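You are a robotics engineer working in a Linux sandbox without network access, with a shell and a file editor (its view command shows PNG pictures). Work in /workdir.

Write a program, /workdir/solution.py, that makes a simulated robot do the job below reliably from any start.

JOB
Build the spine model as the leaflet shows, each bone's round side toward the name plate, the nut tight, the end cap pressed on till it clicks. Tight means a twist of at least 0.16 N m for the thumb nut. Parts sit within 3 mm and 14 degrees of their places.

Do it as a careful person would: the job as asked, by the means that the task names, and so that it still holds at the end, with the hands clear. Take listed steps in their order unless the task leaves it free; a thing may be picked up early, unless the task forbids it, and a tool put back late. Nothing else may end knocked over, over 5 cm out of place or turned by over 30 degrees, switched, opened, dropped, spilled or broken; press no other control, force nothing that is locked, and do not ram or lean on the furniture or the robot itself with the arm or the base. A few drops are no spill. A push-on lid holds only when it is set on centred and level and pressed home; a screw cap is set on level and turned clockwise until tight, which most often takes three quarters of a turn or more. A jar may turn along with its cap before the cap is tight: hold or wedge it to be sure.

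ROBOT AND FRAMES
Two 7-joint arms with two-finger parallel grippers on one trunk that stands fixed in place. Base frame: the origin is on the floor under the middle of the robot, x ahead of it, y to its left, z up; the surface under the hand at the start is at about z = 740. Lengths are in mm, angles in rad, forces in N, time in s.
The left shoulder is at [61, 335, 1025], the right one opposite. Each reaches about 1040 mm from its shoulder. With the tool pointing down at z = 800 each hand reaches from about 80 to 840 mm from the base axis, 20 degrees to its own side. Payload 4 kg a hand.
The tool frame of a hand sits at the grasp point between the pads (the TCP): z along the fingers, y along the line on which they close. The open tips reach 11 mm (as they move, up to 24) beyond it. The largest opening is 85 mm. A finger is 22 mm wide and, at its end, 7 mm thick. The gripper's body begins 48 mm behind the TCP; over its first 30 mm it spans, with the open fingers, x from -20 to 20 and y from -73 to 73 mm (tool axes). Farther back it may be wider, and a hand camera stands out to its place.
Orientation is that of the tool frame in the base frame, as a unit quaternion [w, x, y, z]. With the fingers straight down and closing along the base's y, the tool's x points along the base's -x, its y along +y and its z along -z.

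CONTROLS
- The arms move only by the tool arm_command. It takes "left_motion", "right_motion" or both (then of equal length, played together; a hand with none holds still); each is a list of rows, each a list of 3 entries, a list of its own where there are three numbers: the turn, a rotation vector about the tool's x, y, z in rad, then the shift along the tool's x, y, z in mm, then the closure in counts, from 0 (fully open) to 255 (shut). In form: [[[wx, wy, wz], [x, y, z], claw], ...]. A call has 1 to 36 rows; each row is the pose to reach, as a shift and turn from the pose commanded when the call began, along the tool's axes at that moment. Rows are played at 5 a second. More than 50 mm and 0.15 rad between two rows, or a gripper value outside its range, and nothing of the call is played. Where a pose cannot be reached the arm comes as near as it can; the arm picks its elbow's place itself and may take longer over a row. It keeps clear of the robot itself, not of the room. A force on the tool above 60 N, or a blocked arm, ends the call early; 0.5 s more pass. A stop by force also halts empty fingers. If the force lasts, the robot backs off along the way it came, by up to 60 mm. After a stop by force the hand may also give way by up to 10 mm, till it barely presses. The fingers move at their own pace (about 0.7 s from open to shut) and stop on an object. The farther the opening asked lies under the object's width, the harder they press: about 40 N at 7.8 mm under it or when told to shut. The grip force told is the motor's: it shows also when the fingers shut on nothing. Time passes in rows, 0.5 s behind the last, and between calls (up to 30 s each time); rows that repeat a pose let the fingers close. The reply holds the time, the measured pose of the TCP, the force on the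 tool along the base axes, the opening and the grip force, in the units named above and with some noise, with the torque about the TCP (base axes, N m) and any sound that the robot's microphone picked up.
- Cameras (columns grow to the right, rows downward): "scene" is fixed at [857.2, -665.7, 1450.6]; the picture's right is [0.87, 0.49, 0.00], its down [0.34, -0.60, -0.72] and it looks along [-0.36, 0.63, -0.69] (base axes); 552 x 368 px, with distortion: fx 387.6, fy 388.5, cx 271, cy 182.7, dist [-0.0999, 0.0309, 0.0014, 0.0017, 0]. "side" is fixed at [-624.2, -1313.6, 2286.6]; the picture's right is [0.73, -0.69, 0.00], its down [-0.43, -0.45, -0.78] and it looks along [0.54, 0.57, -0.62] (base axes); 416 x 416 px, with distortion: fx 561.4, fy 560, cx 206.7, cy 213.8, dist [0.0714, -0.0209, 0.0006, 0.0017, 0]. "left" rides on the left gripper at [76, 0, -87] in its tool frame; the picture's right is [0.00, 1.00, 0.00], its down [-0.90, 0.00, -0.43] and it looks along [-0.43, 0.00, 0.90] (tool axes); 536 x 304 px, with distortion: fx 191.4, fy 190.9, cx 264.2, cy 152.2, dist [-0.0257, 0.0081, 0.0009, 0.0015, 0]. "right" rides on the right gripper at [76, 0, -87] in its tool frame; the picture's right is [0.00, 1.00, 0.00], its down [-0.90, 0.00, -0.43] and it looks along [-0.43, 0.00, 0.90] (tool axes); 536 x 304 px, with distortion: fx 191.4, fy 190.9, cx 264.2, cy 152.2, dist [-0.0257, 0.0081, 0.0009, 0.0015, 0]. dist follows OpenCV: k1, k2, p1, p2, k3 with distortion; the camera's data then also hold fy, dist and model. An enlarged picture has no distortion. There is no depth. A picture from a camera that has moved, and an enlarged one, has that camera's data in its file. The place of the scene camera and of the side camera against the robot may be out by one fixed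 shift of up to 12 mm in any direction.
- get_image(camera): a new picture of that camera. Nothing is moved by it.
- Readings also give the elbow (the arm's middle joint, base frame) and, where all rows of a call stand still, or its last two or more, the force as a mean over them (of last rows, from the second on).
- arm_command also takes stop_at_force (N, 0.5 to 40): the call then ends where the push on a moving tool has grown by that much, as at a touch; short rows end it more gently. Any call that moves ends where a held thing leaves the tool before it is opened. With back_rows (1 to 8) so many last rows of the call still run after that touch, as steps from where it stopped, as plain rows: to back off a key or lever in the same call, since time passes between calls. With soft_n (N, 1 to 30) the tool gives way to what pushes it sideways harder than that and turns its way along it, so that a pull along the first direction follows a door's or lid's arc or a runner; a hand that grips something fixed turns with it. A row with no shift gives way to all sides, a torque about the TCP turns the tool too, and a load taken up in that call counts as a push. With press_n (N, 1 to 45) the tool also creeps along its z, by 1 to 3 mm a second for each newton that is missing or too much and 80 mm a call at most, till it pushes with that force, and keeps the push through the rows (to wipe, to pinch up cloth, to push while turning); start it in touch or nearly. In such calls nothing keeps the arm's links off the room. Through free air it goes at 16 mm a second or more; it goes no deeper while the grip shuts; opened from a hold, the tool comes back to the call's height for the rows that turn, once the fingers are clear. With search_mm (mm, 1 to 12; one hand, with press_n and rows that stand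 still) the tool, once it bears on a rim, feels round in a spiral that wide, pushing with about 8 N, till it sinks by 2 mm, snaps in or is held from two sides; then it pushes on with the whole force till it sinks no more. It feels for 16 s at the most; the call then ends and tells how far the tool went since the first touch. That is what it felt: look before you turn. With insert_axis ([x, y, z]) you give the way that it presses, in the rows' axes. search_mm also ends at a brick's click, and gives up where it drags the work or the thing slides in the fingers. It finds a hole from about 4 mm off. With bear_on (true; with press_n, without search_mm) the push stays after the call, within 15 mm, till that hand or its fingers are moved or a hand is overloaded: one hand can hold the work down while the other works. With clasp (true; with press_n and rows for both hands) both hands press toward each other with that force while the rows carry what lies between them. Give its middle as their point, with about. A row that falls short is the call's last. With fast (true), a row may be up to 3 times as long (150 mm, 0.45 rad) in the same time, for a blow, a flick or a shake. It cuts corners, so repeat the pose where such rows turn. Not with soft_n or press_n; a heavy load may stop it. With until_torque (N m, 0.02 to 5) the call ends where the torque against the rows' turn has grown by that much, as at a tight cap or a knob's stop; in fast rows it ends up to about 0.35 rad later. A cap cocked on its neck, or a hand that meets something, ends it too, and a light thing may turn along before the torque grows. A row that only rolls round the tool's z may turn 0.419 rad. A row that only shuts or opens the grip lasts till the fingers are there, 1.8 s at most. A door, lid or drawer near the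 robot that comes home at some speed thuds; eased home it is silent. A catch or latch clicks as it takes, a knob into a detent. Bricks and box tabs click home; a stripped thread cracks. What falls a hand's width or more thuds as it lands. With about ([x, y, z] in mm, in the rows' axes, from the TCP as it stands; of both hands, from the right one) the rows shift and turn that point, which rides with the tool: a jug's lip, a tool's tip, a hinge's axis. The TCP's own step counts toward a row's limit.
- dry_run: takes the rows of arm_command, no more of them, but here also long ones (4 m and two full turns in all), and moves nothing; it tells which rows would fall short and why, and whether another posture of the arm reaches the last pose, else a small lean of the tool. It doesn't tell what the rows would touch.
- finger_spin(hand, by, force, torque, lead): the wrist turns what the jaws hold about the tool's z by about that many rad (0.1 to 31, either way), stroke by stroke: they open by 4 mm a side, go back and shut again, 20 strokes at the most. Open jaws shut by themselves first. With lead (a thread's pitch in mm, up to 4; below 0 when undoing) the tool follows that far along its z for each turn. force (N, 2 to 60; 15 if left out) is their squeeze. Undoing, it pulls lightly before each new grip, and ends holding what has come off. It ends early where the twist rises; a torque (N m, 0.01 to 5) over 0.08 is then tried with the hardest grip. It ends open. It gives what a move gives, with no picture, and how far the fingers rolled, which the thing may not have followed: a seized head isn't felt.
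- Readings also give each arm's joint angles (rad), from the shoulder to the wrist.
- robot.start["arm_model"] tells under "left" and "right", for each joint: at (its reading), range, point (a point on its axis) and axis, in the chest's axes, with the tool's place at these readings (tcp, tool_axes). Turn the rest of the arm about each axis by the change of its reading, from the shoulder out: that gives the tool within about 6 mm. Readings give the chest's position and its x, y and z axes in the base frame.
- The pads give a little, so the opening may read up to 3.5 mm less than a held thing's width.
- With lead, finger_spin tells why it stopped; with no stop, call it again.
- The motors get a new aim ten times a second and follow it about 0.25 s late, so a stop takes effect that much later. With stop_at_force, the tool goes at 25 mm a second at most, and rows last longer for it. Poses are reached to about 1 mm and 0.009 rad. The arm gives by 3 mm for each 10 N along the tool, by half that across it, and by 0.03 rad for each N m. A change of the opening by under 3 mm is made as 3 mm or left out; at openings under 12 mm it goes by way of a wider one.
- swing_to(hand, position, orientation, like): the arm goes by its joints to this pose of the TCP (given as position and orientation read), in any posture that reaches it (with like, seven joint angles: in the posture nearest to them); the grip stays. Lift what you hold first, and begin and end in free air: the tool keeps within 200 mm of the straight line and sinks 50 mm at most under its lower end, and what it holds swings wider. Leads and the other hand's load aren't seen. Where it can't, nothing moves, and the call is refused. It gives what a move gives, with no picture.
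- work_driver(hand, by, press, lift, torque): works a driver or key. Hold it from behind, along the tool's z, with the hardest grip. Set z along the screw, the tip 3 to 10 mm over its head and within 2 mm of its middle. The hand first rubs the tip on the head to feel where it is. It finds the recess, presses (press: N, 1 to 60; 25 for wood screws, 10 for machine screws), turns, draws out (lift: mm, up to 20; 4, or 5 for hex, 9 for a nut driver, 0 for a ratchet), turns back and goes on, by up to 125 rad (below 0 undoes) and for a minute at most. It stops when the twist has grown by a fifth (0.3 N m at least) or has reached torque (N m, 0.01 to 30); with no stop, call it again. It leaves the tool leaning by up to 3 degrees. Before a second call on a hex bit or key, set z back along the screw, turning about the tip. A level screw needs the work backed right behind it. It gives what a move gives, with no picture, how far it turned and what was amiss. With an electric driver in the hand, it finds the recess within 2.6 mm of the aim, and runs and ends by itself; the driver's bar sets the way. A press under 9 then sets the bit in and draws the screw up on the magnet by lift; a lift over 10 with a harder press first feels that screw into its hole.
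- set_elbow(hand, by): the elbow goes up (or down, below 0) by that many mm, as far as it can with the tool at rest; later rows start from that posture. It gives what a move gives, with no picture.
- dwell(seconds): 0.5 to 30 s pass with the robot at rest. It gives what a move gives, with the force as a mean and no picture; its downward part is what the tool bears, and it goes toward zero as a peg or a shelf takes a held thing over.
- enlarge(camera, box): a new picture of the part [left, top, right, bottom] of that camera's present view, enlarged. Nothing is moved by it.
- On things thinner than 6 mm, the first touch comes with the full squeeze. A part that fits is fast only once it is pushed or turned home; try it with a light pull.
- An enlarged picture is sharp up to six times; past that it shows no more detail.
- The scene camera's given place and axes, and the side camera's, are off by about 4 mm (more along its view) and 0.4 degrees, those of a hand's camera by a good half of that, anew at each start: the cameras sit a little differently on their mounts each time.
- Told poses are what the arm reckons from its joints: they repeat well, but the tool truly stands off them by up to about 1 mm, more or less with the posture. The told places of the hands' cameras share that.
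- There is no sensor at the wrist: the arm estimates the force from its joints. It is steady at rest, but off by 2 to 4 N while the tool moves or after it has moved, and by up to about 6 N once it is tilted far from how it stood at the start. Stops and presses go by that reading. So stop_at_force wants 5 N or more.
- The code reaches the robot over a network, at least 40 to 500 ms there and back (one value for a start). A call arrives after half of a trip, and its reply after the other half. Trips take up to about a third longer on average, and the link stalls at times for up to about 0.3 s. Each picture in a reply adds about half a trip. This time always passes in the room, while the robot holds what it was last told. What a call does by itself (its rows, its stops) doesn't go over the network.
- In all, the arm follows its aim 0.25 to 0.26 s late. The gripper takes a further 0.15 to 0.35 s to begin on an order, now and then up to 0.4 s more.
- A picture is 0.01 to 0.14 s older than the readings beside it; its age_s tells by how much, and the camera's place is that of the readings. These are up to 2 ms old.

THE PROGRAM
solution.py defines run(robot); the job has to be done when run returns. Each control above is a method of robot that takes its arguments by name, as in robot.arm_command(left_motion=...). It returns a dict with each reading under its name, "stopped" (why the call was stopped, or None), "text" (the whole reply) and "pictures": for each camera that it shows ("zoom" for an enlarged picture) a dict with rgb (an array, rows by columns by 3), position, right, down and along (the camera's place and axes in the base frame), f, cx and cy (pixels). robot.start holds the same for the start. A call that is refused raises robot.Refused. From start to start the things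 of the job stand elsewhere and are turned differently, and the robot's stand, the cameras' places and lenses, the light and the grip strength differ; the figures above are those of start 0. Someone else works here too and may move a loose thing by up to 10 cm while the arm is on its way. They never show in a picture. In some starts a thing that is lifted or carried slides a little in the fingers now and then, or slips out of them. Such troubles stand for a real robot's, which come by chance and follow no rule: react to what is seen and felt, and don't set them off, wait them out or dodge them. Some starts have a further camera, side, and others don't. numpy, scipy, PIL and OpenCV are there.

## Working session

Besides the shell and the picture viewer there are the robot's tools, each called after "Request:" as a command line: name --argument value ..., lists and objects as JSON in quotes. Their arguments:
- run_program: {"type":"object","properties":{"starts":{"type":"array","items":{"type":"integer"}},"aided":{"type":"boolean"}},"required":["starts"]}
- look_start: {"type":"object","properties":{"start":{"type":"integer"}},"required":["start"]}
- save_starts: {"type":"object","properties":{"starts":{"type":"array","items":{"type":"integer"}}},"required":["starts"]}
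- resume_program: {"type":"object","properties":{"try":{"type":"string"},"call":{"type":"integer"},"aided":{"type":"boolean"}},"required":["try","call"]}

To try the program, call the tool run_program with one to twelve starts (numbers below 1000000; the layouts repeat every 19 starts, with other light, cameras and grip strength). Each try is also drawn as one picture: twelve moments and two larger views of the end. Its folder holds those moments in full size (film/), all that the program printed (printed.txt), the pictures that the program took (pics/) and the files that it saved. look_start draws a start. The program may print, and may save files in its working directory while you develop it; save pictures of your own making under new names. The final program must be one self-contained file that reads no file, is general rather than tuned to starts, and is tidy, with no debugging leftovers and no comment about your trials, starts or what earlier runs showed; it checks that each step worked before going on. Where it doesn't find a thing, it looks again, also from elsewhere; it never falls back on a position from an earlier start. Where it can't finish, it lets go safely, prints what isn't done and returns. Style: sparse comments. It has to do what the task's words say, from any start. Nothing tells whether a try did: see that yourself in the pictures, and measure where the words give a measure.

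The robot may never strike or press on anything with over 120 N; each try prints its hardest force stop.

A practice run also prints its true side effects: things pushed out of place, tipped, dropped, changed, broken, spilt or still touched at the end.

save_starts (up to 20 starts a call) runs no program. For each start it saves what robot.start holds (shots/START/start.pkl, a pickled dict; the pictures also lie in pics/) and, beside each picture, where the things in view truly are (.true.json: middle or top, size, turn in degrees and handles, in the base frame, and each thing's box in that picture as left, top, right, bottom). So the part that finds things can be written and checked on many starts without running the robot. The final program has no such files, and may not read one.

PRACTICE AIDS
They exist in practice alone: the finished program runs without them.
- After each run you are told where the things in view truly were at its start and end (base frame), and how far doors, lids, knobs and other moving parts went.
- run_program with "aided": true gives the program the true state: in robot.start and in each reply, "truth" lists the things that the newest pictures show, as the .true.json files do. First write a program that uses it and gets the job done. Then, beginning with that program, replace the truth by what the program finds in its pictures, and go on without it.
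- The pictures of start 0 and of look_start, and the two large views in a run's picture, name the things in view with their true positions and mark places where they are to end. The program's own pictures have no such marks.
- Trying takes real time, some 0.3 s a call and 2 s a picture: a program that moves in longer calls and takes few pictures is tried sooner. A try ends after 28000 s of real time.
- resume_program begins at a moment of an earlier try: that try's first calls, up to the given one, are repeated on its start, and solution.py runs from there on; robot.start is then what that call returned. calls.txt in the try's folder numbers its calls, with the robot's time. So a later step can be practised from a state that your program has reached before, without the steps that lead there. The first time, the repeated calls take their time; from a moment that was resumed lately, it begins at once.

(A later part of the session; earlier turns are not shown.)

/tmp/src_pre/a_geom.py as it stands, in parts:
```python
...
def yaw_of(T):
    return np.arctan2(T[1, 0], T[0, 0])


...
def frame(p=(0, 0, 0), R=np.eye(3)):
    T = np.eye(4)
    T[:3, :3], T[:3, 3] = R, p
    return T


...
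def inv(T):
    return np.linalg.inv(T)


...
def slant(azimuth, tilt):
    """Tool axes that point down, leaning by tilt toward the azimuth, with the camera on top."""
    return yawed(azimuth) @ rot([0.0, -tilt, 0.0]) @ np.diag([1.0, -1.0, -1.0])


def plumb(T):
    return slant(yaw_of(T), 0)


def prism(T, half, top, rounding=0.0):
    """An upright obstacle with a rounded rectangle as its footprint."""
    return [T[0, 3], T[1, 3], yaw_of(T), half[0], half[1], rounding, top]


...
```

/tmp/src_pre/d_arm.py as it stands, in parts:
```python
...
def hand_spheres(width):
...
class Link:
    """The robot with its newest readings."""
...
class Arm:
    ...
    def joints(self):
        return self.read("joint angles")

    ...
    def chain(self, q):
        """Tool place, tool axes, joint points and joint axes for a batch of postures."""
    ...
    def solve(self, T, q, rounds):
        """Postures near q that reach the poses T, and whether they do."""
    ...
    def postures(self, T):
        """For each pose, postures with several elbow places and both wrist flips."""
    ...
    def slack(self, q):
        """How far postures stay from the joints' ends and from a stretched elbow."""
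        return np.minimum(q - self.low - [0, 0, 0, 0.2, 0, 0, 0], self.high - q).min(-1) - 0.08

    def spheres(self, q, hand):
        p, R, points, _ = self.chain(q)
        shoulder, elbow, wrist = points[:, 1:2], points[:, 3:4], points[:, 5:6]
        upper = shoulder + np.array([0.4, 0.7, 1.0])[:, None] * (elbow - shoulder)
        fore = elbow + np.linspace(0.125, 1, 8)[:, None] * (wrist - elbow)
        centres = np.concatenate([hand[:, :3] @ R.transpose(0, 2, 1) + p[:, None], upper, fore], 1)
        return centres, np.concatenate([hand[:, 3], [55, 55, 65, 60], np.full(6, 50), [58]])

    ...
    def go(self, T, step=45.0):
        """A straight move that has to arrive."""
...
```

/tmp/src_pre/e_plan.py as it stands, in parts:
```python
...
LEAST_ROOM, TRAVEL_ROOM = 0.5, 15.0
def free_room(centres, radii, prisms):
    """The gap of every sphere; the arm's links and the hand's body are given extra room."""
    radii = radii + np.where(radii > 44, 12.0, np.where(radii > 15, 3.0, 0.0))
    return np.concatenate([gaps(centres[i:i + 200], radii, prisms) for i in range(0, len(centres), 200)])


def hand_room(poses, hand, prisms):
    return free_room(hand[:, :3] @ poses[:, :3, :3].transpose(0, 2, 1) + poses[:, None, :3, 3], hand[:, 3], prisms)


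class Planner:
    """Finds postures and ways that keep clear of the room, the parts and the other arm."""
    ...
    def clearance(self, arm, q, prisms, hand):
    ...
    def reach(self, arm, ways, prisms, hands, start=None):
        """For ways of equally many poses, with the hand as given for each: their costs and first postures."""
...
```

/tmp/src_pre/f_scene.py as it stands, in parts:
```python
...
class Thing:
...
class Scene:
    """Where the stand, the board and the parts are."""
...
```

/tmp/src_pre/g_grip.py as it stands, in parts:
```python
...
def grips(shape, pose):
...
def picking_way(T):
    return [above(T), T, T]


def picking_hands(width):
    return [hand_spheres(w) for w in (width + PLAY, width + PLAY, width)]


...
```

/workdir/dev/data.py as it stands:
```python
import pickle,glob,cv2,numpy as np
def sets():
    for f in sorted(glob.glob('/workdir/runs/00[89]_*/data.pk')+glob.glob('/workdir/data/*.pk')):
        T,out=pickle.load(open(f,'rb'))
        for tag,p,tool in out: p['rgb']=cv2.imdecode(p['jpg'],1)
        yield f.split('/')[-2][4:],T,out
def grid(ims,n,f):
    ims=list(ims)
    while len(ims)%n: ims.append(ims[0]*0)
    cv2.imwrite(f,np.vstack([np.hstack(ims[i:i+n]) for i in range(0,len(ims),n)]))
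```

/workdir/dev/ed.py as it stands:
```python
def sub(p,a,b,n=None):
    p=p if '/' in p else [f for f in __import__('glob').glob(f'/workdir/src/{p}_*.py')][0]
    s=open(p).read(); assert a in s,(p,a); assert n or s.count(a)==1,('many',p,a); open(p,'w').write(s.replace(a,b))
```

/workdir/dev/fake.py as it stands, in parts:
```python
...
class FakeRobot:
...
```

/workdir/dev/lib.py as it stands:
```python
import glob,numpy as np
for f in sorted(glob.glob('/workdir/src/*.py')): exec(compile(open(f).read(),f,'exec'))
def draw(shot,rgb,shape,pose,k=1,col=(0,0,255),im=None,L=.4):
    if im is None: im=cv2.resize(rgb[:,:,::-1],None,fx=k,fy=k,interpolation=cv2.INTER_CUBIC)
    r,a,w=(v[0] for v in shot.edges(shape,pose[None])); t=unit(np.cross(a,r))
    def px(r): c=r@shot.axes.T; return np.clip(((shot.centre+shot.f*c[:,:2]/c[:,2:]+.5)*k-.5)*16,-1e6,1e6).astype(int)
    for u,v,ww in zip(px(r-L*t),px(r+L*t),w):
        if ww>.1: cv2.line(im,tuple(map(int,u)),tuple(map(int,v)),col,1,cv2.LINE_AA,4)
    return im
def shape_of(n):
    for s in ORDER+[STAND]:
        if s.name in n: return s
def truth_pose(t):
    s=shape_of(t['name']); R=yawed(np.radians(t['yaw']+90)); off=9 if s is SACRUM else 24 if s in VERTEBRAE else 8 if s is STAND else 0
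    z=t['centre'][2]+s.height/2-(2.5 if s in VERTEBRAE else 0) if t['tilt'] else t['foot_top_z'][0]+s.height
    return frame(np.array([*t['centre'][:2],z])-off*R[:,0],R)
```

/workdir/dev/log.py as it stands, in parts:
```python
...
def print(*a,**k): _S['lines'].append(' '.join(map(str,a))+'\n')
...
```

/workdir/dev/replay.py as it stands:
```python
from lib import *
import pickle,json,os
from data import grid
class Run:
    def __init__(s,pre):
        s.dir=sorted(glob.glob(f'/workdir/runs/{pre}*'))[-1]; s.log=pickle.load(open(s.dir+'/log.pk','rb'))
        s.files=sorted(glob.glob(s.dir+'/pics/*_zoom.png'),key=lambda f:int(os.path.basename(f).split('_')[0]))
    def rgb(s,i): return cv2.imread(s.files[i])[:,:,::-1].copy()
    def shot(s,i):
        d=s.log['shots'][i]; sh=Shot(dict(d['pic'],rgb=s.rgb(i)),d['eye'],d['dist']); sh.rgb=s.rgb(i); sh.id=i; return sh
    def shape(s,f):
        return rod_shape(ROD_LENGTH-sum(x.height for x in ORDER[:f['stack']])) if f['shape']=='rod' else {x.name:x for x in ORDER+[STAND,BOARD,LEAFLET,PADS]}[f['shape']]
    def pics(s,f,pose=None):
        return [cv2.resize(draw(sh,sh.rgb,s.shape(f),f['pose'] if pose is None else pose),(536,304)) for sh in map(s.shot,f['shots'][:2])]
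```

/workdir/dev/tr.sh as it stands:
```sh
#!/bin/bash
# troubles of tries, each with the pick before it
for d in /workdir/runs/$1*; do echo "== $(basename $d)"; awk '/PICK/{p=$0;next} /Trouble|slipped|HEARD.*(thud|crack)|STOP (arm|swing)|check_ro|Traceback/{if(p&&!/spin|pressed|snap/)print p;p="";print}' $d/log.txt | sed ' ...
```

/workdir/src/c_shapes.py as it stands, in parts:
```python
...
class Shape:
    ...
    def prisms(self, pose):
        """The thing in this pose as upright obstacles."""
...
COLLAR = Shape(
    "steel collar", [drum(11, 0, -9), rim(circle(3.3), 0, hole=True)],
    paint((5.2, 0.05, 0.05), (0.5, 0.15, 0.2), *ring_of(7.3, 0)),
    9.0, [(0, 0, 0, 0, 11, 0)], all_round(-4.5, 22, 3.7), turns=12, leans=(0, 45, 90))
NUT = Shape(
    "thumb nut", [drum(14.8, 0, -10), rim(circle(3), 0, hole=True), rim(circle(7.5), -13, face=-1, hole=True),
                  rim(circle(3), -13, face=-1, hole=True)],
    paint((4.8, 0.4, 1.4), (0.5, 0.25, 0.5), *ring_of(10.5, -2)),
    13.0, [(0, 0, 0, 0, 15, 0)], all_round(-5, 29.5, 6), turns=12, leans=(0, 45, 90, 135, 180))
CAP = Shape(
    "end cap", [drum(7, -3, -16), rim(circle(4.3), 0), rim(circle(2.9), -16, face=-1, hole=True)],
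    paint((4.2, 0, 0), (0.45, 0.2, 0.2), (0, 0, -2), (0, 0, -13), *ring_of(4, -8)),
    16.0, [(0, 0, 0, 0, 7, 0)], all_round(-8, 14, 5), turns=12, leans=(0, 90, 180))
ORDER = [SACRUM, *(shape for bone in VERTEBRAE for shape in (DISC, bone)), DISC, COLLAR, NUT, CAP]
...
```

```bash
cd /workdir; dev/tr.sh 031 150
```

```text
== 031_start60
[480|261] PICK green left pitch 30 w 46.4 at (415.7 251.7 752.5) lean 0 
Trouble: the green is not between the fingers.
Trouble: the green is not where it was seen.
[866|474] PICK purple right pitch 30 w 40.4 at (691.4 236.9 761.5) lean 0 
[880|482] STOP swing_to stopped (right hand): the held thing left the tool
[880|482] HEARD thud
The purple slipped out of the fingers.
[1015|564] PICK disc right pitch 15 w 47.0 at (529 -367 753.5) lean 0 
      4 Trouble: no hand can take the steel collar from where it lies.
Trouble: the steel collar is not where it was seen.
      3 Trouble: no hand can take the steel collar from where it lies.
      2 Trouble: the steel collar is not where it was seen.
Trouble: no hand can take the steel collar from where it lies.
      7 Trouble: the steel collar is not where it was seen.
== 031_start61
[1020|543] PICK thumb nut right pitch 30 w 29.5 at (798.8 -157.7 755.5) lean 0 
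Trouble: no hand can take the end cap from where it lies.
== 031_start62
[110|65] PICK sacrum left pitch 45 w 29.6 at (687.2 -158.9 778.7) lean 0 
Trouble: swing_to was refused: it found no way there; nothing moved.
== 031_start63
== 031_start64
Trouble: the sacrum is not where it was seen.
[348|226] PICK disc left pitch 52 w 47.0 at (424 77.9 744.5) lean 0 
[362|235] STOP swing_to stopped (left hand): the held thing left the tool
[362|235] HEARD thud
The disc slipped out of the fingers.
[897|602] PICK thumb nut left pitch 30 w 29.5 at (678.4 116.4 755.5) lean 0 
Trouble: the left hand cannot get there.
== 031_start67
[515|307] PICK disc right pitch 30 w 34.0 at (627.9 -531.7 744.5) lean 0 
[527|314] STOP arm_command  3 (right hand): the held thing left the tool
The disc slipped out of the fingers.
[856|519] PICK disc right pitch 15 w 34.0 at (494.7 -108.5 750.2) lean 12 
[876|530] STOP arm_command  1 (right hand): the held thing left the tool
[876|530] HEARD thud
The disc slipped out of the fingers.
[937|577] PICK disc right pitch 15 w 47.0 at (577 -279.3 753.5) lean 0 
[958|588] STOP swing_to stopped (right hand): the held thing left the tool
[958|588] HEARD thud
The disc slipped out of the fingers.
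[1124|701] PICK thumb nut right pitch 30 w 29.5 at (728.4 -130.1 755.5) lean 0 
[1134|707] STOP arm_command  3 (right hand): the held thing left the tool
The thumb nut slipped out of the fingers.
     14 Trouble: no hand can take the thumb nut from where it lies.
[1484|975] PICK thumb nut right pitch 43 w 29.5 at (527.6 -497.1 765) lean 88 
Trouble: the thumb nut is not between the fingers.
      3 Trouble: the thumb nut is not where it was seen.
[1782|1174] PICK thumb nut left pitch 58 w 29.5 at (783.1 226.1 776.4) lean 74 
Trouble: the thumb nut is not between the fingers.
== 031_start68
[332|213] PICK yellow left pitch 58 w 48.6 at (690.9 -279.7 761.5) lean 0 
Trouble: the rod is not where it was seen.
[434|280] PICK yellow left pitch 58 w 48.6 at (691.4 -280.1 761.5) lean 0 
Trouble: the rod is not where it was seen.
== 031_start69
[56|43] PICK sacrum right pitch 45 w 29.6 at (676.5 -86.6 778.7) lean 0 
[78|60] STOP arm_command  30 (right hand): the held thing left the tool
Trouble: the sacrum was lost at the rod.
[154|107]   check_rod sacrum 0.42/0.47 d (1.4 0.3 -0.4) (0 -1 -1) # 48
[650|411] PICK blue left pitch 30 w 43.6 at (399.5 334.2 752.5) lean 0 
[664|421] STOP swing_to stopped (left hand): the held thing left the tool
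The blue slipped out of the fingers.
[786|504] PICK disc right pitch 30 w 34.0 at (564.4 -231.8 753.5) lean 0 
[797|511] STOP arm_command  3 (right hand): the held thing left the tool
The disc slipped out of the fingers.
[958|622] PICK disc right pitch 30 w 34.0 at (561.4 -227.1 753.5) lean 0 
[970|630] STOP swing_to stopped (right hand): the held thing left the tool
[970|630] HEARD thud
The disc slipped out of the fingers.
== 031_start71
[57|43] PICK sacrum right pitch 15 w 29.6 at (695.4 -258.4 778.7) lean 0 ASIDE
      3 Trouble: there is no clear way for the left arm.
[167|104] PICK sacrum left pitch 58 w 29.6 at (691.3 -284.8 778.7) lean 0 
      3 Trouble: the sacrum did not go down the rod.
[651|385] PICK disc right pitch 52 w 47.0 at (535.5 -344.4 753.5) lean 0 
[665|394] STOP swing_to stopped (right hand): the held thing left the tool
[665|394] HEARD thud
The disc slipped out of the fingers.
[1243|755] PICK thumb nut right pitch 15 w 29.5 at (735.9 -169.3 755.5) lean 0 
Trouble: the right hand cannot get there.
== 031_start72
[987|528] PICK thumb nut right pitch 15 w 29.5 at (692.7 -131.3 755.5) lean 0 
      6 Trouble: the right hand cannot get there.
== 031_start73
[519|297] PICK disc right pitch 30 w 47.0 at (565.2 -148.1 753.5) lean 0 
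[541|310] STOP arm_command  3 (right hand): the held thing left the tool
[541|310] HEARD thud
The disc slipped out of the fingers.
[736|429] PICK disc left pitch 30 w 34.0 at (427.3 23.7 744.5) lean 0 
      2 Trouble: the disc did not go down the rod.
== 031_start74
```

```bash
cd /workdir; for s in 72 71 64; do echo == $s; awk '/PICK thumb/{f=1} /PICK end/{f=0} f' runs/031_start$s/log.txt | tail -n +8 | cut -c1-170 | head -34; done
```

```text
== 72
[1023|551]   mount thumb  0.89/0.59 d (-0.2 0.2 -0.1) (0 0 0) # 125
[1033|559]   measure thumb  0.79/0.63 d (0.1 -0.4 6) (0 0 0) # 126
[1036|560] SHORT (1.8 -0.9 1.1) (-0.002 -0.002 2.052) F (-0.6 0.5 -1.6) q (0.39 0.61 -0.15 1.05 -3.06 -1.48 -3.06)
[1037|561] SHORT (1.3 -1.7 0) (-0.002 0.002 2.054) F (0.2 0.8 -1.7) q (0.39 0.61 -0.15 1.06 -3.05 -1.48 -3.06)
[1038|562] SHORT (1.6 -2.7 0) (-0.002 0.002 2.044) F (0.8 0.8 -2.6) q (0.39 0.61 -0.15 1.06 -3.06 -1.48 -3.07)
[1040|563] SHORT (2.9 -3.4 0.3) (-0.002 0.002 2.044) F (1.5 1.1 -1.7) q (0.39 0.61 -0.15 1.05 -3.06 -1.48 -3.06)
Trouble: the right hand cannot get there.
[1047|570]   measure thumb  0.79/0.62 d (-0.1 -0.2 6.3) (0 0 0) # 128
[1051|571] SHORT (1.4 -1.8 0.3) (-0.003 -0.003 2.166) F (1.7 0.9 -0.6) q (0.39 0.61 -0.14 1.06 -3.06 -1.48 -3.06)
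[1052|572] SHORT (1.5 -1.9 0.1) (-0.003 -0.003 2.168) F (1.7 0.9 -0.8) q (0.39 0.61 -0.15 1.06 -3.06 -1.48 -3.06)
[1053|573] SHORT (1.9 -2.8 0.1) (-0.003 -0.003 2.168) F (0.3 0.6 0) q (0.39 0.61 -0.15 1.06 -3.06 -1.48 -3.06)
[1054|574] SHORT (2.9 -3.6 0.3) (-0.003 -0.003 2.168) F (0.5 -0.3 -1.1) q (0.39 0.61 -0.15 1.06 -3.06 -1.48 -3.06)
Trouble: the right hand cannot get there.
[1062|581]   measure thumb  0.79/0.62 d (0.1 -0.4 6.1) (0 0 0) # 130
[1065|582] SHORT (1.6 -1.4 0.9) (-0.002 -0.002 2.163) F (-0.2 1.1 -2.2) q (0.39 0.61 -0.14 1.06 -3.06 -1.48 -3.06)
[1066|583] SHORT (1.8 -1.4 0.7) (-0.002 -0.002 2.163) F (-0.3 1.2 -2.2) q (0.39 0.61 -0.15 1.06 -3.06 -1.48 -3.06)
[1068|584] SHORT (2 -2.5 0.4) (-0.003 -0.003 2.163) F (1.2 1.8 -0.6) q (0.39 0.61 -0.15 1.06 -3.06 -1.48 -3.06)
[1068|585] SHORT (2.3 -3.7 0.6) (-0.003 -0.003 2.163) F (0.7 2.2 -1.4) q (0.39 0.61 -0.15 1.06 -3.06 -1.48 -3.06)
Trouble: the right hand cannot get there.
[1080|594]   measure thumb  0.79/0.64 d (-0.2 -0.4 6.3) (0 0 0) # 132
[1083|595] SHORT (1.7 -1.6 0.6) (0.002 -0.005 2.046) F (-0.5 0.8 -0.6) q (0.39 0.61 -0.14 1.06 -3.07 -1.48 -3.05)
[1084|596] SHORT (1.9 -1.7 0.4) (0.004 -0.003 2.048) F (-0.4 0.9 -0.8) q (0.39 0.61 -0.14 1.06 -3.06 -1.48 -3.05)
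[1086|597] SHORT (2.1 -2.7 0.3) (0.002 -0.005 2.048) F (0.3 0.5 0.3) q (0.39 0.61 -0.14 1.06 -3.06 -1.48 -3.05)
[1086|598] SHORT (2.1 -2.7 0.4) (0.002 -0.005 2.048) F (0.3 0.5 0.4) q (0.39 0.61 -0.14 1.06 -3.06 -1.48 -3.05)
Trouble: the right hand cannot get there.
[1098|607]   measure thumb  0.79/0.61 d (0 -0.2 6.5) (0 0 0) # 134
[1101|608] SHORT (1.1 -0.8 0.8) (0.007 -0.003 2.06) F (0.7 0.9 -1.9) q (0.4 0.61 -0.13 1.05 -3.07 -1.48 -3.05)
[1102|609] SHORT (1.2 -0.9 0.3) (0.005 -0.001 2.061) F (0.7 0.9 -2) q (0.39 0.61 -0.13 1.05 -3.07 -1.48 -3.05)
[1103|610] SHORT (1.2 -1 0.4) (0.005 -0.001 2.061) F (0.8 0.9 -1.9) q (0.39 0.61 -0.13 1.05 -3.07 -1.48 -3.05)
[1104|611] SHORT (1.4 -1.8 0.5) (0.005 -0.001 2.061) F (0.5 1.7 -1.8) q (0.39 0.61 -0.13 1.05 -3.07 -1.48 -3.05)
Trouble: the right hand cannot get there.
[1112|618]   measure thumb  0.82/0.60 d (-0.2 -0.5 6.2) (0 0 0) # 136
[1116|619] SHORT (1 -2.3 -0.1) (0.004 0.003 2.224) F (-0.1 1.8 -1.1) q (0.39 0.61 -0.14 1.05 -3.06 -1.48 -3.06)
[1117|620] SHORT (1.1 -2.3 0) (0.004 0.003 2.224) F (-0.1 1.9 -1.2) q (0.39 0.61 -0.14 1.05 -3.06 -1.48 -3.06)
== 71
[1272|773]   lowered True (0.2 0 -0.1) F (-1 -1.8 1.8) w 28.8 rod (551.7 -132.7)
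[1276|777]   mount thumb  0.87/0.79 d (-0.1 0.1 -0.4) (0 0 0) # 186
[1283|785]   measure thumb  0.78/0.69 d (0.2 0.3 6.8) (0 0 0) # 187
[1286|786] SHORT (1.3 -2.8 0.6) (-0.002 0.002 2.028) F (0.9 -0.1 0.1) q (0.29 0.55 -0.16 1.15 -3.06 -1.44 -3.06)
[1287|787] SHORT (1.3 -2.8 0.2) (-0.002 0.002 2.03) F (0.9 0 0) q (0.29 0.56 -0.16 1.15 -3.06 -1.44 -3.06)
[1288|788] SHORT (1.3 -2.8 0.2) (-0.002 0.002 2.03) F (0.9 -0.1 0.1) q (0.29 0.56 -0.16 1.15 -3.06 -1.44 -3.06)
[1289|789] SHORT (1.9 -3.4 0.3) (-0.002 0.002 2.03) F (1.2 0.4 -0.4) q (0.29 0.56 -0.16 1.15 -3.06 -1.44 -3.06)
Trouble: the right hand cannot get there.
[1297|797]   measure thumb  0.78/0.66 d (0.3 -0.1 6.5) (0 0 0) # 189
[1303|799] spin 12.566 [552.3, -132.4, 1031.7]
[1358|801] spin 12.566 [551.9, -133.2, 1031.7]
[1414|803] STOP finger_spin the twist at the wrist rose to the torque asked for
[1414|803] spin 11.956 [552.4, -133.1, 1033.4]
[1476|805] STOP finger_spin the twist at the wrist rose to the torque asked for
[1476|805] spin 0.017 [551.9, -133.2, 1033.6]
[1493|811]   measure thumb  0.51/0.68 d (0.6 0.8 0.1) (0 0 0) # 191
[1501|818]   <genexpr> end ca 0.65/0.71 d (-1 0.5 -0.1) (0 0 0) # 193
[1501|818]   <genexpr> end ca 0.65/0.71 d (-0.9 0.5 -0.1) (-1 1 0) # 193
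[1501|818]   <genexpr> end ca 0.54/0.56 d (-0.9 4.8 -1.7) (0 1 28) # 193
[1501|818]   <genexpr> end ca 0.60/0.68 d (-1.1 0.3 -3) (0 0 0) # 193
[1501|818]   measure end ca 0.64/0.68 d (-0.3 -0.2 0) (0 0 0) # 193
== 64
[923|623]   mount thumb  0.89/0.62 d (-0.1 0 0) (0 0 0) # 170
[933|632]   measure thumb  0.79/0.60 d (0 0.3 6.9) (0 0 0) # 171
[936|633] SHORT (0.7 0.4 -0.1) (-0.002 -0.002 -2.063) F (2 -0.5 1.1) q (0.42 0.63 -0.14 1.02 -3.06 -1.5 -3.06)
[937|634] SHORT (0.7 0.3 -0.1) (0 0 -2.063) F (2 -0.5 1.1) q (0.42 0.63 -0.14 1.02 -3.06 -1.5 -3.06)
[937|635] SHORT (1.5 1.9 0) (-0.002 -0.002 -2.063) F (2.1 -0.8 1.4) q (0.42 0.63 -0.14 1.02 -3.06 -1.5 -3.05)
[938|636] SHORT (1.5 1.8 0) (-0.002 -0.002 -2.055) F (1.7 -0.5 1.4) q (0.42 0.63 -0.14 1.02 -3.06 -1.5 -3.06)
Trouble: the left hand cannot get there.
[947|644]   measure thumb  0.72/0.59 d (0.6 0.5 6.2) (0 0 0) # 173
[952|646] spin 12.566 [552.3, 67.4, 1031.4]
[1014|648] spin 12.566 [552.2, 67.1, 1031.6]
[1075|650] spin 12.566 [552.3, 67.4, 1031.4]
[1136|652] STOP finger_spin the twist at the wrist rose to the torque asked for
[1136|652] spin 0.192 [552.8, 69.3, 1033.7]
[1149|654] STOP finger_spin the twist at the wrist rose to the torque asked for
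[1149|654] spin 0.279 [552.0, 67.5, 1033.6]
[1166|660]   measure thumb  0.60/0.50 d (-0.6 -0.6 0.1) (0 0 0) # 175
[1174|666]   <genexpr> end ca 0.74/0.54 d (1.7 3.7 -4.5) (2 1 0) # 177
[1174|666]   <genexpr> end ca 0.80/0.64 d (1.8 3.5 -2.2) (0 0 0) # 177
[1174|666]   <genexpr> end ca 0.56/0.40 d (-11.8 10.7 -2.7) (0 0 125) # 177
[1174|666]   <genexpr> end ca 0.74/0.55 d (1.8 3.6 -4.4) (1 1 0) # 177
[1174|666]   measure end ca 0.80/0.53 d (0.4 0 0) (0 0 0) # 177
```

```bash
cd /workdir; export OMP_NUM_THREADS=1 OPENBLAS_NUM_THREADS=1; cat > /tmp/e4.py <<'E'
from ed import sub
sub('d','''        self.go(frame(centre, plumb(self.chain([*self.joints[:6], 0.8])[1][0])))
''','''        for tool in self.chain(np.linspace(self.joints, [*self.joints[:6], 0.8], 3)[1:])[1]:
            self.go(frame(centre, plumb(tool)))
''')
E
dev/py /tmp/e4.py; awk '/PICK disc right pitch 15 w 47.0 at \(529/{f=1} f' runs/031_start60/log.txt | tail -n +8| grep -v genexpr | cut -c1-190 | head -24; grep -m3 "find_stan" runs/031_start60/log.txt; cat dev/t2.py dev/fake.py
```

```text
[1055|588]   mount disc 0.62/0.61 d (-1.5 0.4 0.3) (0 0 0) # 159
[1083|599]   measure steel  0.82/0.71 d (0.1 0.1 0) (0 0 0) # 160
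Trouble: no hand can take the steel collar from where it lies.
Trouble: no hand can take the steel collar from where it lies.
Trouble: no hand can take the steel collar from where it lies.
[1139|638] SURVEY #182 stand (601 -32.7 763) (-0.1) thu(772 -65) end(719 -78) ste(833 128)L51
Trouble: no hand can take the steel collar from where it lies.
Trouble: the steel collar is not where it was seen.
[1234|691] SURVEY #206 stand (601.4 -31.9 763) (0.3) thu(772 -65) end(720 -78) ste(795 -17)L37
[1256|699]   measure steel  0.79/0.72 d (-0.3 0.2 0) (0 0 0) # 206
Trouble: no hand can take the steel collar from where it lies.
Trouble: no hand can take the steel collar from where it lies.
Trouble: no hand can take the steel collar from where it lies.
[1319|740] SURVEY #228 stand (601.4 -32.8 763) (-0.9) thu(771 -64) end(720 -78) ste(227 -169)L94
Trouble: the steel collar is not where it was seen.
[1394|784] SURVEY #250 stand (600.5 -33.1 763) (-0.6) thu(770 -70)L42 end(720 -77) ste(225 491)L92
Trouble: the steel collar is not where it was seen.
[1458|826] SURVEY #272 stand (601.2 -33.3 763) (-0.7) thu(772 -65) end(721 -78)L89 ste(227 -285)L96
Trouble: no hand can take the steel collar from where it lies.
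Trouble: the steel collar is not where it was seen.
[1536|872] SURVEY #296 stand (601.4 -33.1 763) (-0.6) thu(772 -65) end(720 -77) ste(555 -408)L96
Trouble: the steel collar is not where it was seen.
[1600|914] SURVEY #318 stand (600.8 -32.7 763) (-0.1) thu(769 -60)L36 end(719 -78) ste(225 100)L94
Trouble: the steel collar is not where it was seen.
[39|37]   find_stan board 0.49/0.48 d (-2 0.3 0) (0 0 1) # 1
[39|37]   find_stan board 0.12/0.09 d (1.1 0.5 0) (0 0 0) # 2
[39|37]   find_stan leafle 0.46/0.61 d (-38.7 0.4 0) (0 0 0) # 1
from fake import *
import sys,time
def tilt(a,r):
    R=a.chain(np.vstack([np.linspace(u,v,20) for u,v in zip(r,r[1:])]))[1]; return int(np.degrees(np.arccos((R@R[0,2])[:,2].min())))
for n in map(int,sys.argv[1:]):
    link=Link(FakeRobot(n)); arms=[Arm(link,'left'),Arm(link,'right')]; pl=Planner(arms); sc=true_scene(n); ch=Chooser(pl,sc)
    def put(a,q): link.now[a.name+'_joint angles']=q
    for a in arms:
        c,q=pl.reach(a,[[frame([330,a.side*340,1100],slant(np.pi,0))]],sc.prisms(),[hand_spheres(85)]); put(a,q[0]); a.resting=q[0]
    out=[];T0=time.time();legs=[];tilts=[]
    def route(a,q):
        t=time.time()
        try: r=(len(a.load) and pl.route(a,q,sc.prisms(),True)) or pl.route(a,q,sc.prisms(),False); legs.append(len(r)); len(a.load) and tilts.append(tilt(a,[a.joints]+r)); time.time()-t>1.5 and out.append(f'<{time.time()-t:.0f}s>')
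        except TypeError as e: out.append('NOROUTE')
        put(a,q)
    for s in ORDER:
        for k in range(3):
            t0=time.time()
            try: p=ch.choose([t for t in sc.loose if t.shape is s],arms)
            except Trouble as e: out.append('FAIL '+s.name); sc.loose.remove([t for t in sc.loose if t.shape is s][0]); break
            a=p.arm; o=pl.other(a)
            if np.abs(o.joints-o.resting).max()>.01: route(o,o.resting)
            vs,q,w=ch.viewing(p); route(a,q)
            if w<85 or norm(vs[0][:3,3]-vs[1][:3,3])<5: out.append(f'[v{w:.0f},{norm(vs[0][:3,3]-vs[1][:3,3]):.0f}]')
            out.append(f"{s.name[:3]}{a.name[0].upper()}{np.degrees(np.arccos(-p.grip.tool[2,2])):.0f}"+('*' if p.aside is not None else '')+(f'({time.time()-t0:.0f}s)' if time.time()-t0>3 else ''))
            if p.aside is not None: p.thing.pose=p.aside; continue
            sc.loose.remove(p.thing); a.load=np.c_[apply(inv(p.grip.tool),s.balls[:,:3]),s.balls[:,3]]
            c,way,q=ch.threading(a,p.thing,p.grip); route(a,q); a.load=np.zeros((0,4))
            for T in way: q=a.solve(T,q[None],6)[0][0]
            put(a,q); break
        sc.stack.append(s)
    print(n,' '.join(out),f'{time.time()-T0:.0f}s',tilts,''.join(map(str,legs)),flush=True)
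from lib import *
import pickle,json
class FakeRobot:
    class Refused(Exception): pass
    def __init__(s,n): s.start=pickle.load(open(f'/workdir/shots/{n}/start.pkl','rb'))
def truth(n):
    T={}
    for f in glob.glob(f'/workdir/shots/{n}/pics/*.true.json'):
        for t in json.load(open(f))['things']: T[(t['name'],tuple(t['centre']))]=t
    return list(T.values())
def true_scene(n):
    T=truth(n); sc=Scene(); st=[t for t in T if 'stand' in t['name']][0]
    sc.stand=frame([st['centre'][0]-8,st['centre'][1],762.5]); sc.board=sc.stand@frame([58,0,-13.5])
    x,y,w={0:(253,258,.5),2:(263,255,-5.1),1:(252,225,-4.1),10:(238,318,-1.7),13:(243,290,-2.8),18:(254,275,-1.3),8:(252,262,3.8),9:(257,252,-5.7),6:(240,265,2.8)}.get(n,(242,270,0))
    sc.leaflet=sc.stand@frame([x,y,-22.5],yawed(np.radians(w)))
    for t in T:
        if t is st: continue
        s=shape_of(t['name']); P=truth_pose(t)
        if t['tilt']:
            c=np.array(t['centre']); best=None
            if t['tilt']>80: R=rot([0,np.pi/2,0]); R=yawed(np.radians(t['yaw']-90))@R; P=frame([*c[:2],740])@s.resting(R)
            else:
                for a in np.arange(24)*np.pi/12:
                    R=rot(np.radians(t['tilt'])*np.array([np.cos(a),np.sin(a),0]))@P[:3,:3]
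                    Q=frame(c-R@(s.middle+[0,0,2.5*(s in VERTEBRAE)]),R)
                    pts=apply(Q,np.vstack([[x+r*np.cos(w)+k*aa,y+r*np.sin(w)+k*b,-s.height] for x,y,aa,b,r,top in s.blocks[:1] for w in np.arange(12)*np.pi/6 for k in (-1,1)]))
                    pen=np.maximum(sc.level(pts)-pts[:,2],0).sum()
                    if best is None or pen<best[0]: best=(pen,Q)
                P=best[1]
        sc.loose.append(Thing(s,P))
    return sc
```

View /workdir/runs/031_start60/film.png

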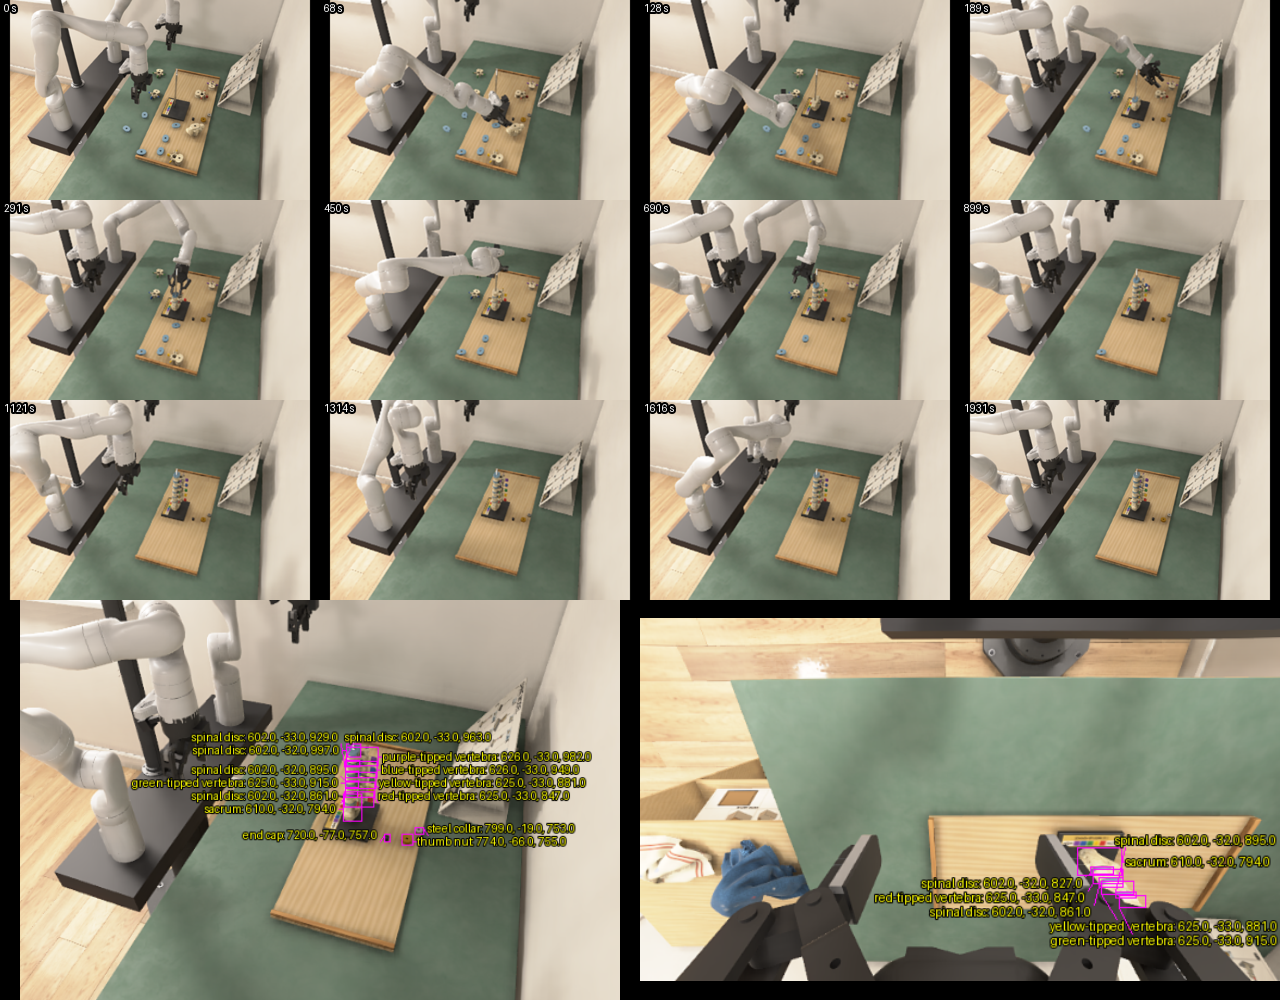

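```bash
cd /workdir; export OMP_NUM_THREADS=1 OPENBLAS_NUM_THREADS=1; cat > dev/rebuild.py <<'E'
from replay import *
from fake import FakeRobot
def rig():
    link=Link(FakeRobot(0)); arms=[Arm(link,'left'),Arm(link,'right')]; pl=Planner(arms)
    for a in arms:
        c,q=pl.reach(a,[[frame([330,a.side*340,1100],slant(np.pi,0))]],[prism(frame(),(0,0),2500,50)],[hand_spheres(85)]); link.now[a.name+'_joint angles']=q[0]; a.resting=q[0]
    return link,arms,pl
def scene_of(r,n):
    sc=Scene(); F=r.log['fits']
    sc.board=[f for f in F if f['shape']=='board'][1]['pose']; sc.leaflet=[f for f in F if f['shape']=='leaflet'][0]['pose']
    sc.stand=[f for f in F if f['shape']=='stand' and len(f['shots'])>3][0]['pose']; sc.stack=ORDER[:n]
    return sc
def why(pl,sc,thing,pose=None):
    pose=thing.pose if pose is None else pose
    P=sc.prisms(thing); from collections import Counter; C=Counter(); best=[]
    for g in grips(thing.shape,pose):
        T=pose@g.tool; way=picking_way(T); hands=picking_hands(g.width)
        rooms=np.array([[hand_room(W[None],h,[p]).min() for p in P] for W,h in zip(way,hands)]).min(0)
        pitch=round(np.degrees(np.arccos(-T[2,2])))
        if rooms.min()<LEAST_ROOM: C['hand',int(rooms.argmin())]+=1; continue
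        for a in pl.arms:
            _,q=a.postures(way[0][None])
            if not len(q): C['noIK',a.name]+=1; continue
            q2,ok=a.solve(T,q,5); ok&=a.slack(q2)>0
            if not ok.any(): C['noIK2',a.name]+=1; continue
            h=hands[0][hands[0][:,3]>15]
            cl=np.minimum(pl.clearance(a,q,P,h),pl.clearance(a,q2,P,h))[ok]; i=cl.argmax()
            c,r=a.spheres(np.array([q[ok][i],q2[ok][i]]),h); m=np.array([free_room(c,r,[p]).min(0) for p in P])
            best.append((round(float(cl[i]),1),a.name,pitch,round(np.degrees(yaw_of(T))),tuple(map(int,np.unravel_index(m.argmin(),m.shape))),round(float(a.slack(q2[ok][i])),2)))
    print(len(P),'prisms',dict(C)); print(sorted(best,reverse=True)[:8])
E
cat > dev/t13.py <<'E'
from rebuild import *
link,arms,pl=rig()
r=Run('031_start60'); sc=scene_of(r,12); print(sc.leaflet[:3,3],sc.board[:3,3])
t=Thing(COLLAR,frame([799,-19,758])); sc.loose=[t,Thing(NUT,frame([774,-66,762])),Thing(CAP,frame([720,-77,765]))]
why(pl,sc,t)
r=Run('031_start67'); sc=scene_of(r,13); print(sc.leaflet[:3,3],sc.board[:3,3])
t=Thing(NUT,frame([699,-159,762])); sc.loose=[t,Thing(CAP,frame([759,-203,765]))]
why(pl,sc,t)
r=Run('031_start61'); sc=scene_of(r,14); print(sc.leaflet[:3,3],sc.board[:3,3])
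t=Thing(CAP,frame([721,-163,765])); sc.loose=[t]
why(pl,sc,t)
E
dev/py dev/t13.py; awk '/thumb nut slipped/{f=1} f' runs/031_start67/log.txt | grep -v genexpr | cut -c1-150 | uniq -c| head -14;  grep -B4 -A9 "no hand" runs/031_start61/log.txt | grep -v genexpr | cut -c1-150
```

```text
[ 809.78737332 -132.15385889  739.999657  ] [658.34123871 -32.87946161 748.99999238]
      1 The thumb nut slipped out of the fingers.
      1 [1184|751] SURVEY #211 stand (602.2 -131.8 763) (0) thu(700 -157)L177 end(759 -200)L90
      1 [1200|758]   measure thumb  0.58/0.46 d (0.3 0.1 0) (0 0 0) # 211
      1 Trouble: no hand can take the thumb nut from where it lies.
      1 [1207|763]   measure thumb  0.59/0.46 d (-0.1 0.3 0) (0 0 0) # 213
      1 Trouble: no hand can take the thumb nut from where it lies.
      1 [1213|768]   measure thumb  0.89/0.54 d (0.2 -0.1 0) (0 0 0) # 215
      1 Trouble: no hand can take the thumb nut from where it lies.
      1 [1257|808] SURVEY #237 stand (602.7 -131.5 763) (0.1) end(762 -200) thu(699 -157)
      1 [1276|816]   measure thumb  0.79/0.43 d (1.7 -1.3 0) (0 0 0) # 237
      1 Trouble: no hand can take the thumb nut from where it lies.
      1 [1292|824]   measure thumb  0.89/0.52 d (0.1 -0.2 0) (0 0 0) # 239
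      1 Trouble: no hand can take the thumb nut from where it lies.
      1 [1301|830]   measure thumb  0.90/0.55 d (0.2 -0.1 0) (0 0 0) # 241
Trouble: no hand can take the end cap from where it lies.
[1298|603]   measure end ca 0.69/0.68 d (0.1 -0.3 0) (0 0 0) # 135
[1298|603] PICK end cap right pitch 30 w 14 at (720.1 -163.3 757) lean 0 
[1310|608]   pick end ca 0.69/0.67 d (0.6 0.5 -0.2) (0 0 0) # 137
[1314|610]   held 14.1 24.5
[1322|616]   find_rod thumb  0.83/0.62 d (-0.8 -0.1 -0.3) (0 0 0) # 138/workdir/dev/rebuild.py:19: RuntimeWarning: invalid value encountered in arccos
  pitch=round(np.degrees(np.arccos(-T[2,2])))
Traceback (most recent call last):
  File "/workdir/dev/t13.py", line 5, in <module>
    why(pl,sc,t)
    ~~~^^^^^^^^^
  File "/workdir/dev/rebuild.py", line 19, in why
    pitch=round(np.degrees(np.arccos(-T[2,2])))
ValueError: cannot convert float NaN to integer
```

```bash
cd /workdir; export OMP_NUM_THREADS=1 OPENBLAS_NUM_THREADS=1; sed -i 's/np.arccos(-T\[2,2\])/np.arccos(min(1,-T[2,2]))/' dev/rebuild.py; cat > dev/t14.py <<'E'
from rebuild import *
ims=[]
for d in sorted(glob.glob('runs/031*')+glob.glob('runs/026*')):
    r=Run(d[5:]); sc=scene_of(r,0); f=[f for f in r.log['fits'] if f['shape']=='leaflet'][0]
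    rel=inv(sc.board)@sc.leaflet
    print(d[5:],rel[:2,3].round(),round(np.degrees(yaw_of(rel)),1),round(float(f['score']),2),round(float(f['snug']),2),'abs',sc.leaflet[:2,3].round(),'board',sc.board[:2,3].round())
    if d[-2:] in('60','61','67','62'): ims+=r.pics(f)
grid(ims,2,'pics/p.png')
E
dev/py dev/t14.py; dev/py dev/t13.py
```

```text
026_start38 [195. 253.] 0.2 0.63 0.91 abs [805. 273.] board [611.  19.]
026_start39 [198. 236.] -3.8 0.71 0.88 abs [807. 153.] board [609. -83.]
026_start40 [206. 242.] -2.7 0.58 0.61 abs [814. 159.] board [609. -83.]
026_start46 [194. 269.] 4.5 0.72 0.89 abs [805. 284.] board [610.  16.]
026_start47 [201. 258.] -3.3 0.66 0.82 abs [810. 225.] board [609. -33.]
026_start51 [189. 291.] -1.5 0.61 0.78 abs [799. 158.] board [ 609. -133.]
031_start60 [ 151. -100.] -0.3 0.46 0.61 abs [ 810. -132.] board [658. -33.]
031_start61 [189. 276.] -0.0 0.59 0.84 abs [848. 143.] board [ 659. -134.]
031_start62 [199. 238.] -1.0 0.69 0.9 abs [808. 255.] board [609.  17.]
031_start63 [178. 257.] 3.2 0.69 0.89 abs [787. 276.] board [610.  17.]
031_start64 [200. 253.] -2.2 0.58 0.9 abs [811. 320.] board [610.  67.]
031_start67 [174. 296.] -1.7 0.59 0.63 abs [833. 163.] board [ 660. -133.]
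031_start68 [178. 260.] 1.6 0.71 0.91 abs [787. 279.] board [610.  19.]
031_start69 [205. 257.] 2.6 0.58 0.93 abs [813. 323.] board [609.  65.]
031_start71 [200. 255.] 5.4 0.63 0.86 abs [811. 120.] board [ 610. -135.]
031_start72 [202. 252.] 0.3 0.53 0.6 abs [814. 165.] board [610. -85.]
031_start73 [167. 324.] -0.5 0.68 0.84 abs [776. 391.] board [610.  66.]
031_start74 [184. 239.] -1.1 0.68 0.91 abs [792. 259.] board [609.  18.]
[ 809.78737332 -132.15385889  739.999657  ] [658.34123871 -32.87946161 748.99999238]
51 prisms {('hand', 5): 25, ('hand', 4): 76, ('hand', 1): 98, ('hand', 47): 4, ('hand', 48): 2, ('hand', 42): 2, ('hand', 31): 2, ('hand', 34): 2, ('hand', 44): 4, ('hand', 22): 2, ('hand', 32): 12, ('hand', 3): 65, ('hand', 6): 42}
[]
[833.39639187 163.38603574 740.00010157] [ 660.1733883  -132.99082     748.99999177]
51 prisms {('noIK', 'left'): 37, ('noIK', 'right'): 37, ('hand', 47): 20, ('hand', 44): 16, ('hand', 31): 1, ('hand', 36): 7, ('hand', 25): 4, ('hand', 42): 2, ('hand', 45): 12, ('hand', 32): 19, ('hand', 38): 13, ('hand', 39): 5, ('hand', 14): 59, ('hand', 20): 9, ('hand', 15): 2, ('hand', 23): 16, ('hand', 21): 26, ('hand', 16): 9, ('hand', 35): 6, ('hand', 41): 37, ('hand', 33): 1, ('hand', 28): 2, ('hand', 46): 2, ('hand', 5): 16, ('hand', 22): 3, ('hand', 29): 4, ('hand', 19): 4, ('hand', 30): 2, ('hand', 24): 2}
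[]
[847.71375001 142.52782892 739.99956824] [ 659.29676066 -133.78871201  748.99999157]
51 prisms {('noIK', 'left'): 144, ('noIK', 'right'): 98, ('hand', 46): 2, ('hand', 47): 20, ('hand', 44): 12, ('hand', 38): 9, ('hand', 31): 4, ('hand', 19): 5, ('hand', 32): 19, ('hand', 39): 4, ('hand', 45): 3, ('hand', 21): 6, ('hand', 23): 21, ('hand', 35): 18, ('hand', 22): 6, ('hand', 20): 8, ('hand', 26): 1, ('hand', 41): 14, ('hand', 27): 4, ('hand', 5): 16, ('hand', 29): 4, ('hand', 34): 1, ('hand', 28): 2, ('hand', 36): 4, ('hand', 30): 2, ('hand', 24): 1}
[(45.0, 'right', 45, 105, (11, 2), 0.03), (45.0, 'right', 45, 90, (11, 2), 0.55), (43.0, 'right', 45, 105, (11, 2), 0.03), (43.0, 'right', 45, 90, (11, 2), 0.55), (38.1, 'right', 45, 75, (20, 0), 0.66), (38.1, 'right', 45, 75, (20, 0), 0.66), (34.4, 'right', 15, -90, (23, 1), 0.55), (33.9, 'right', 30, 90, (35, 4), 0.57)]
```

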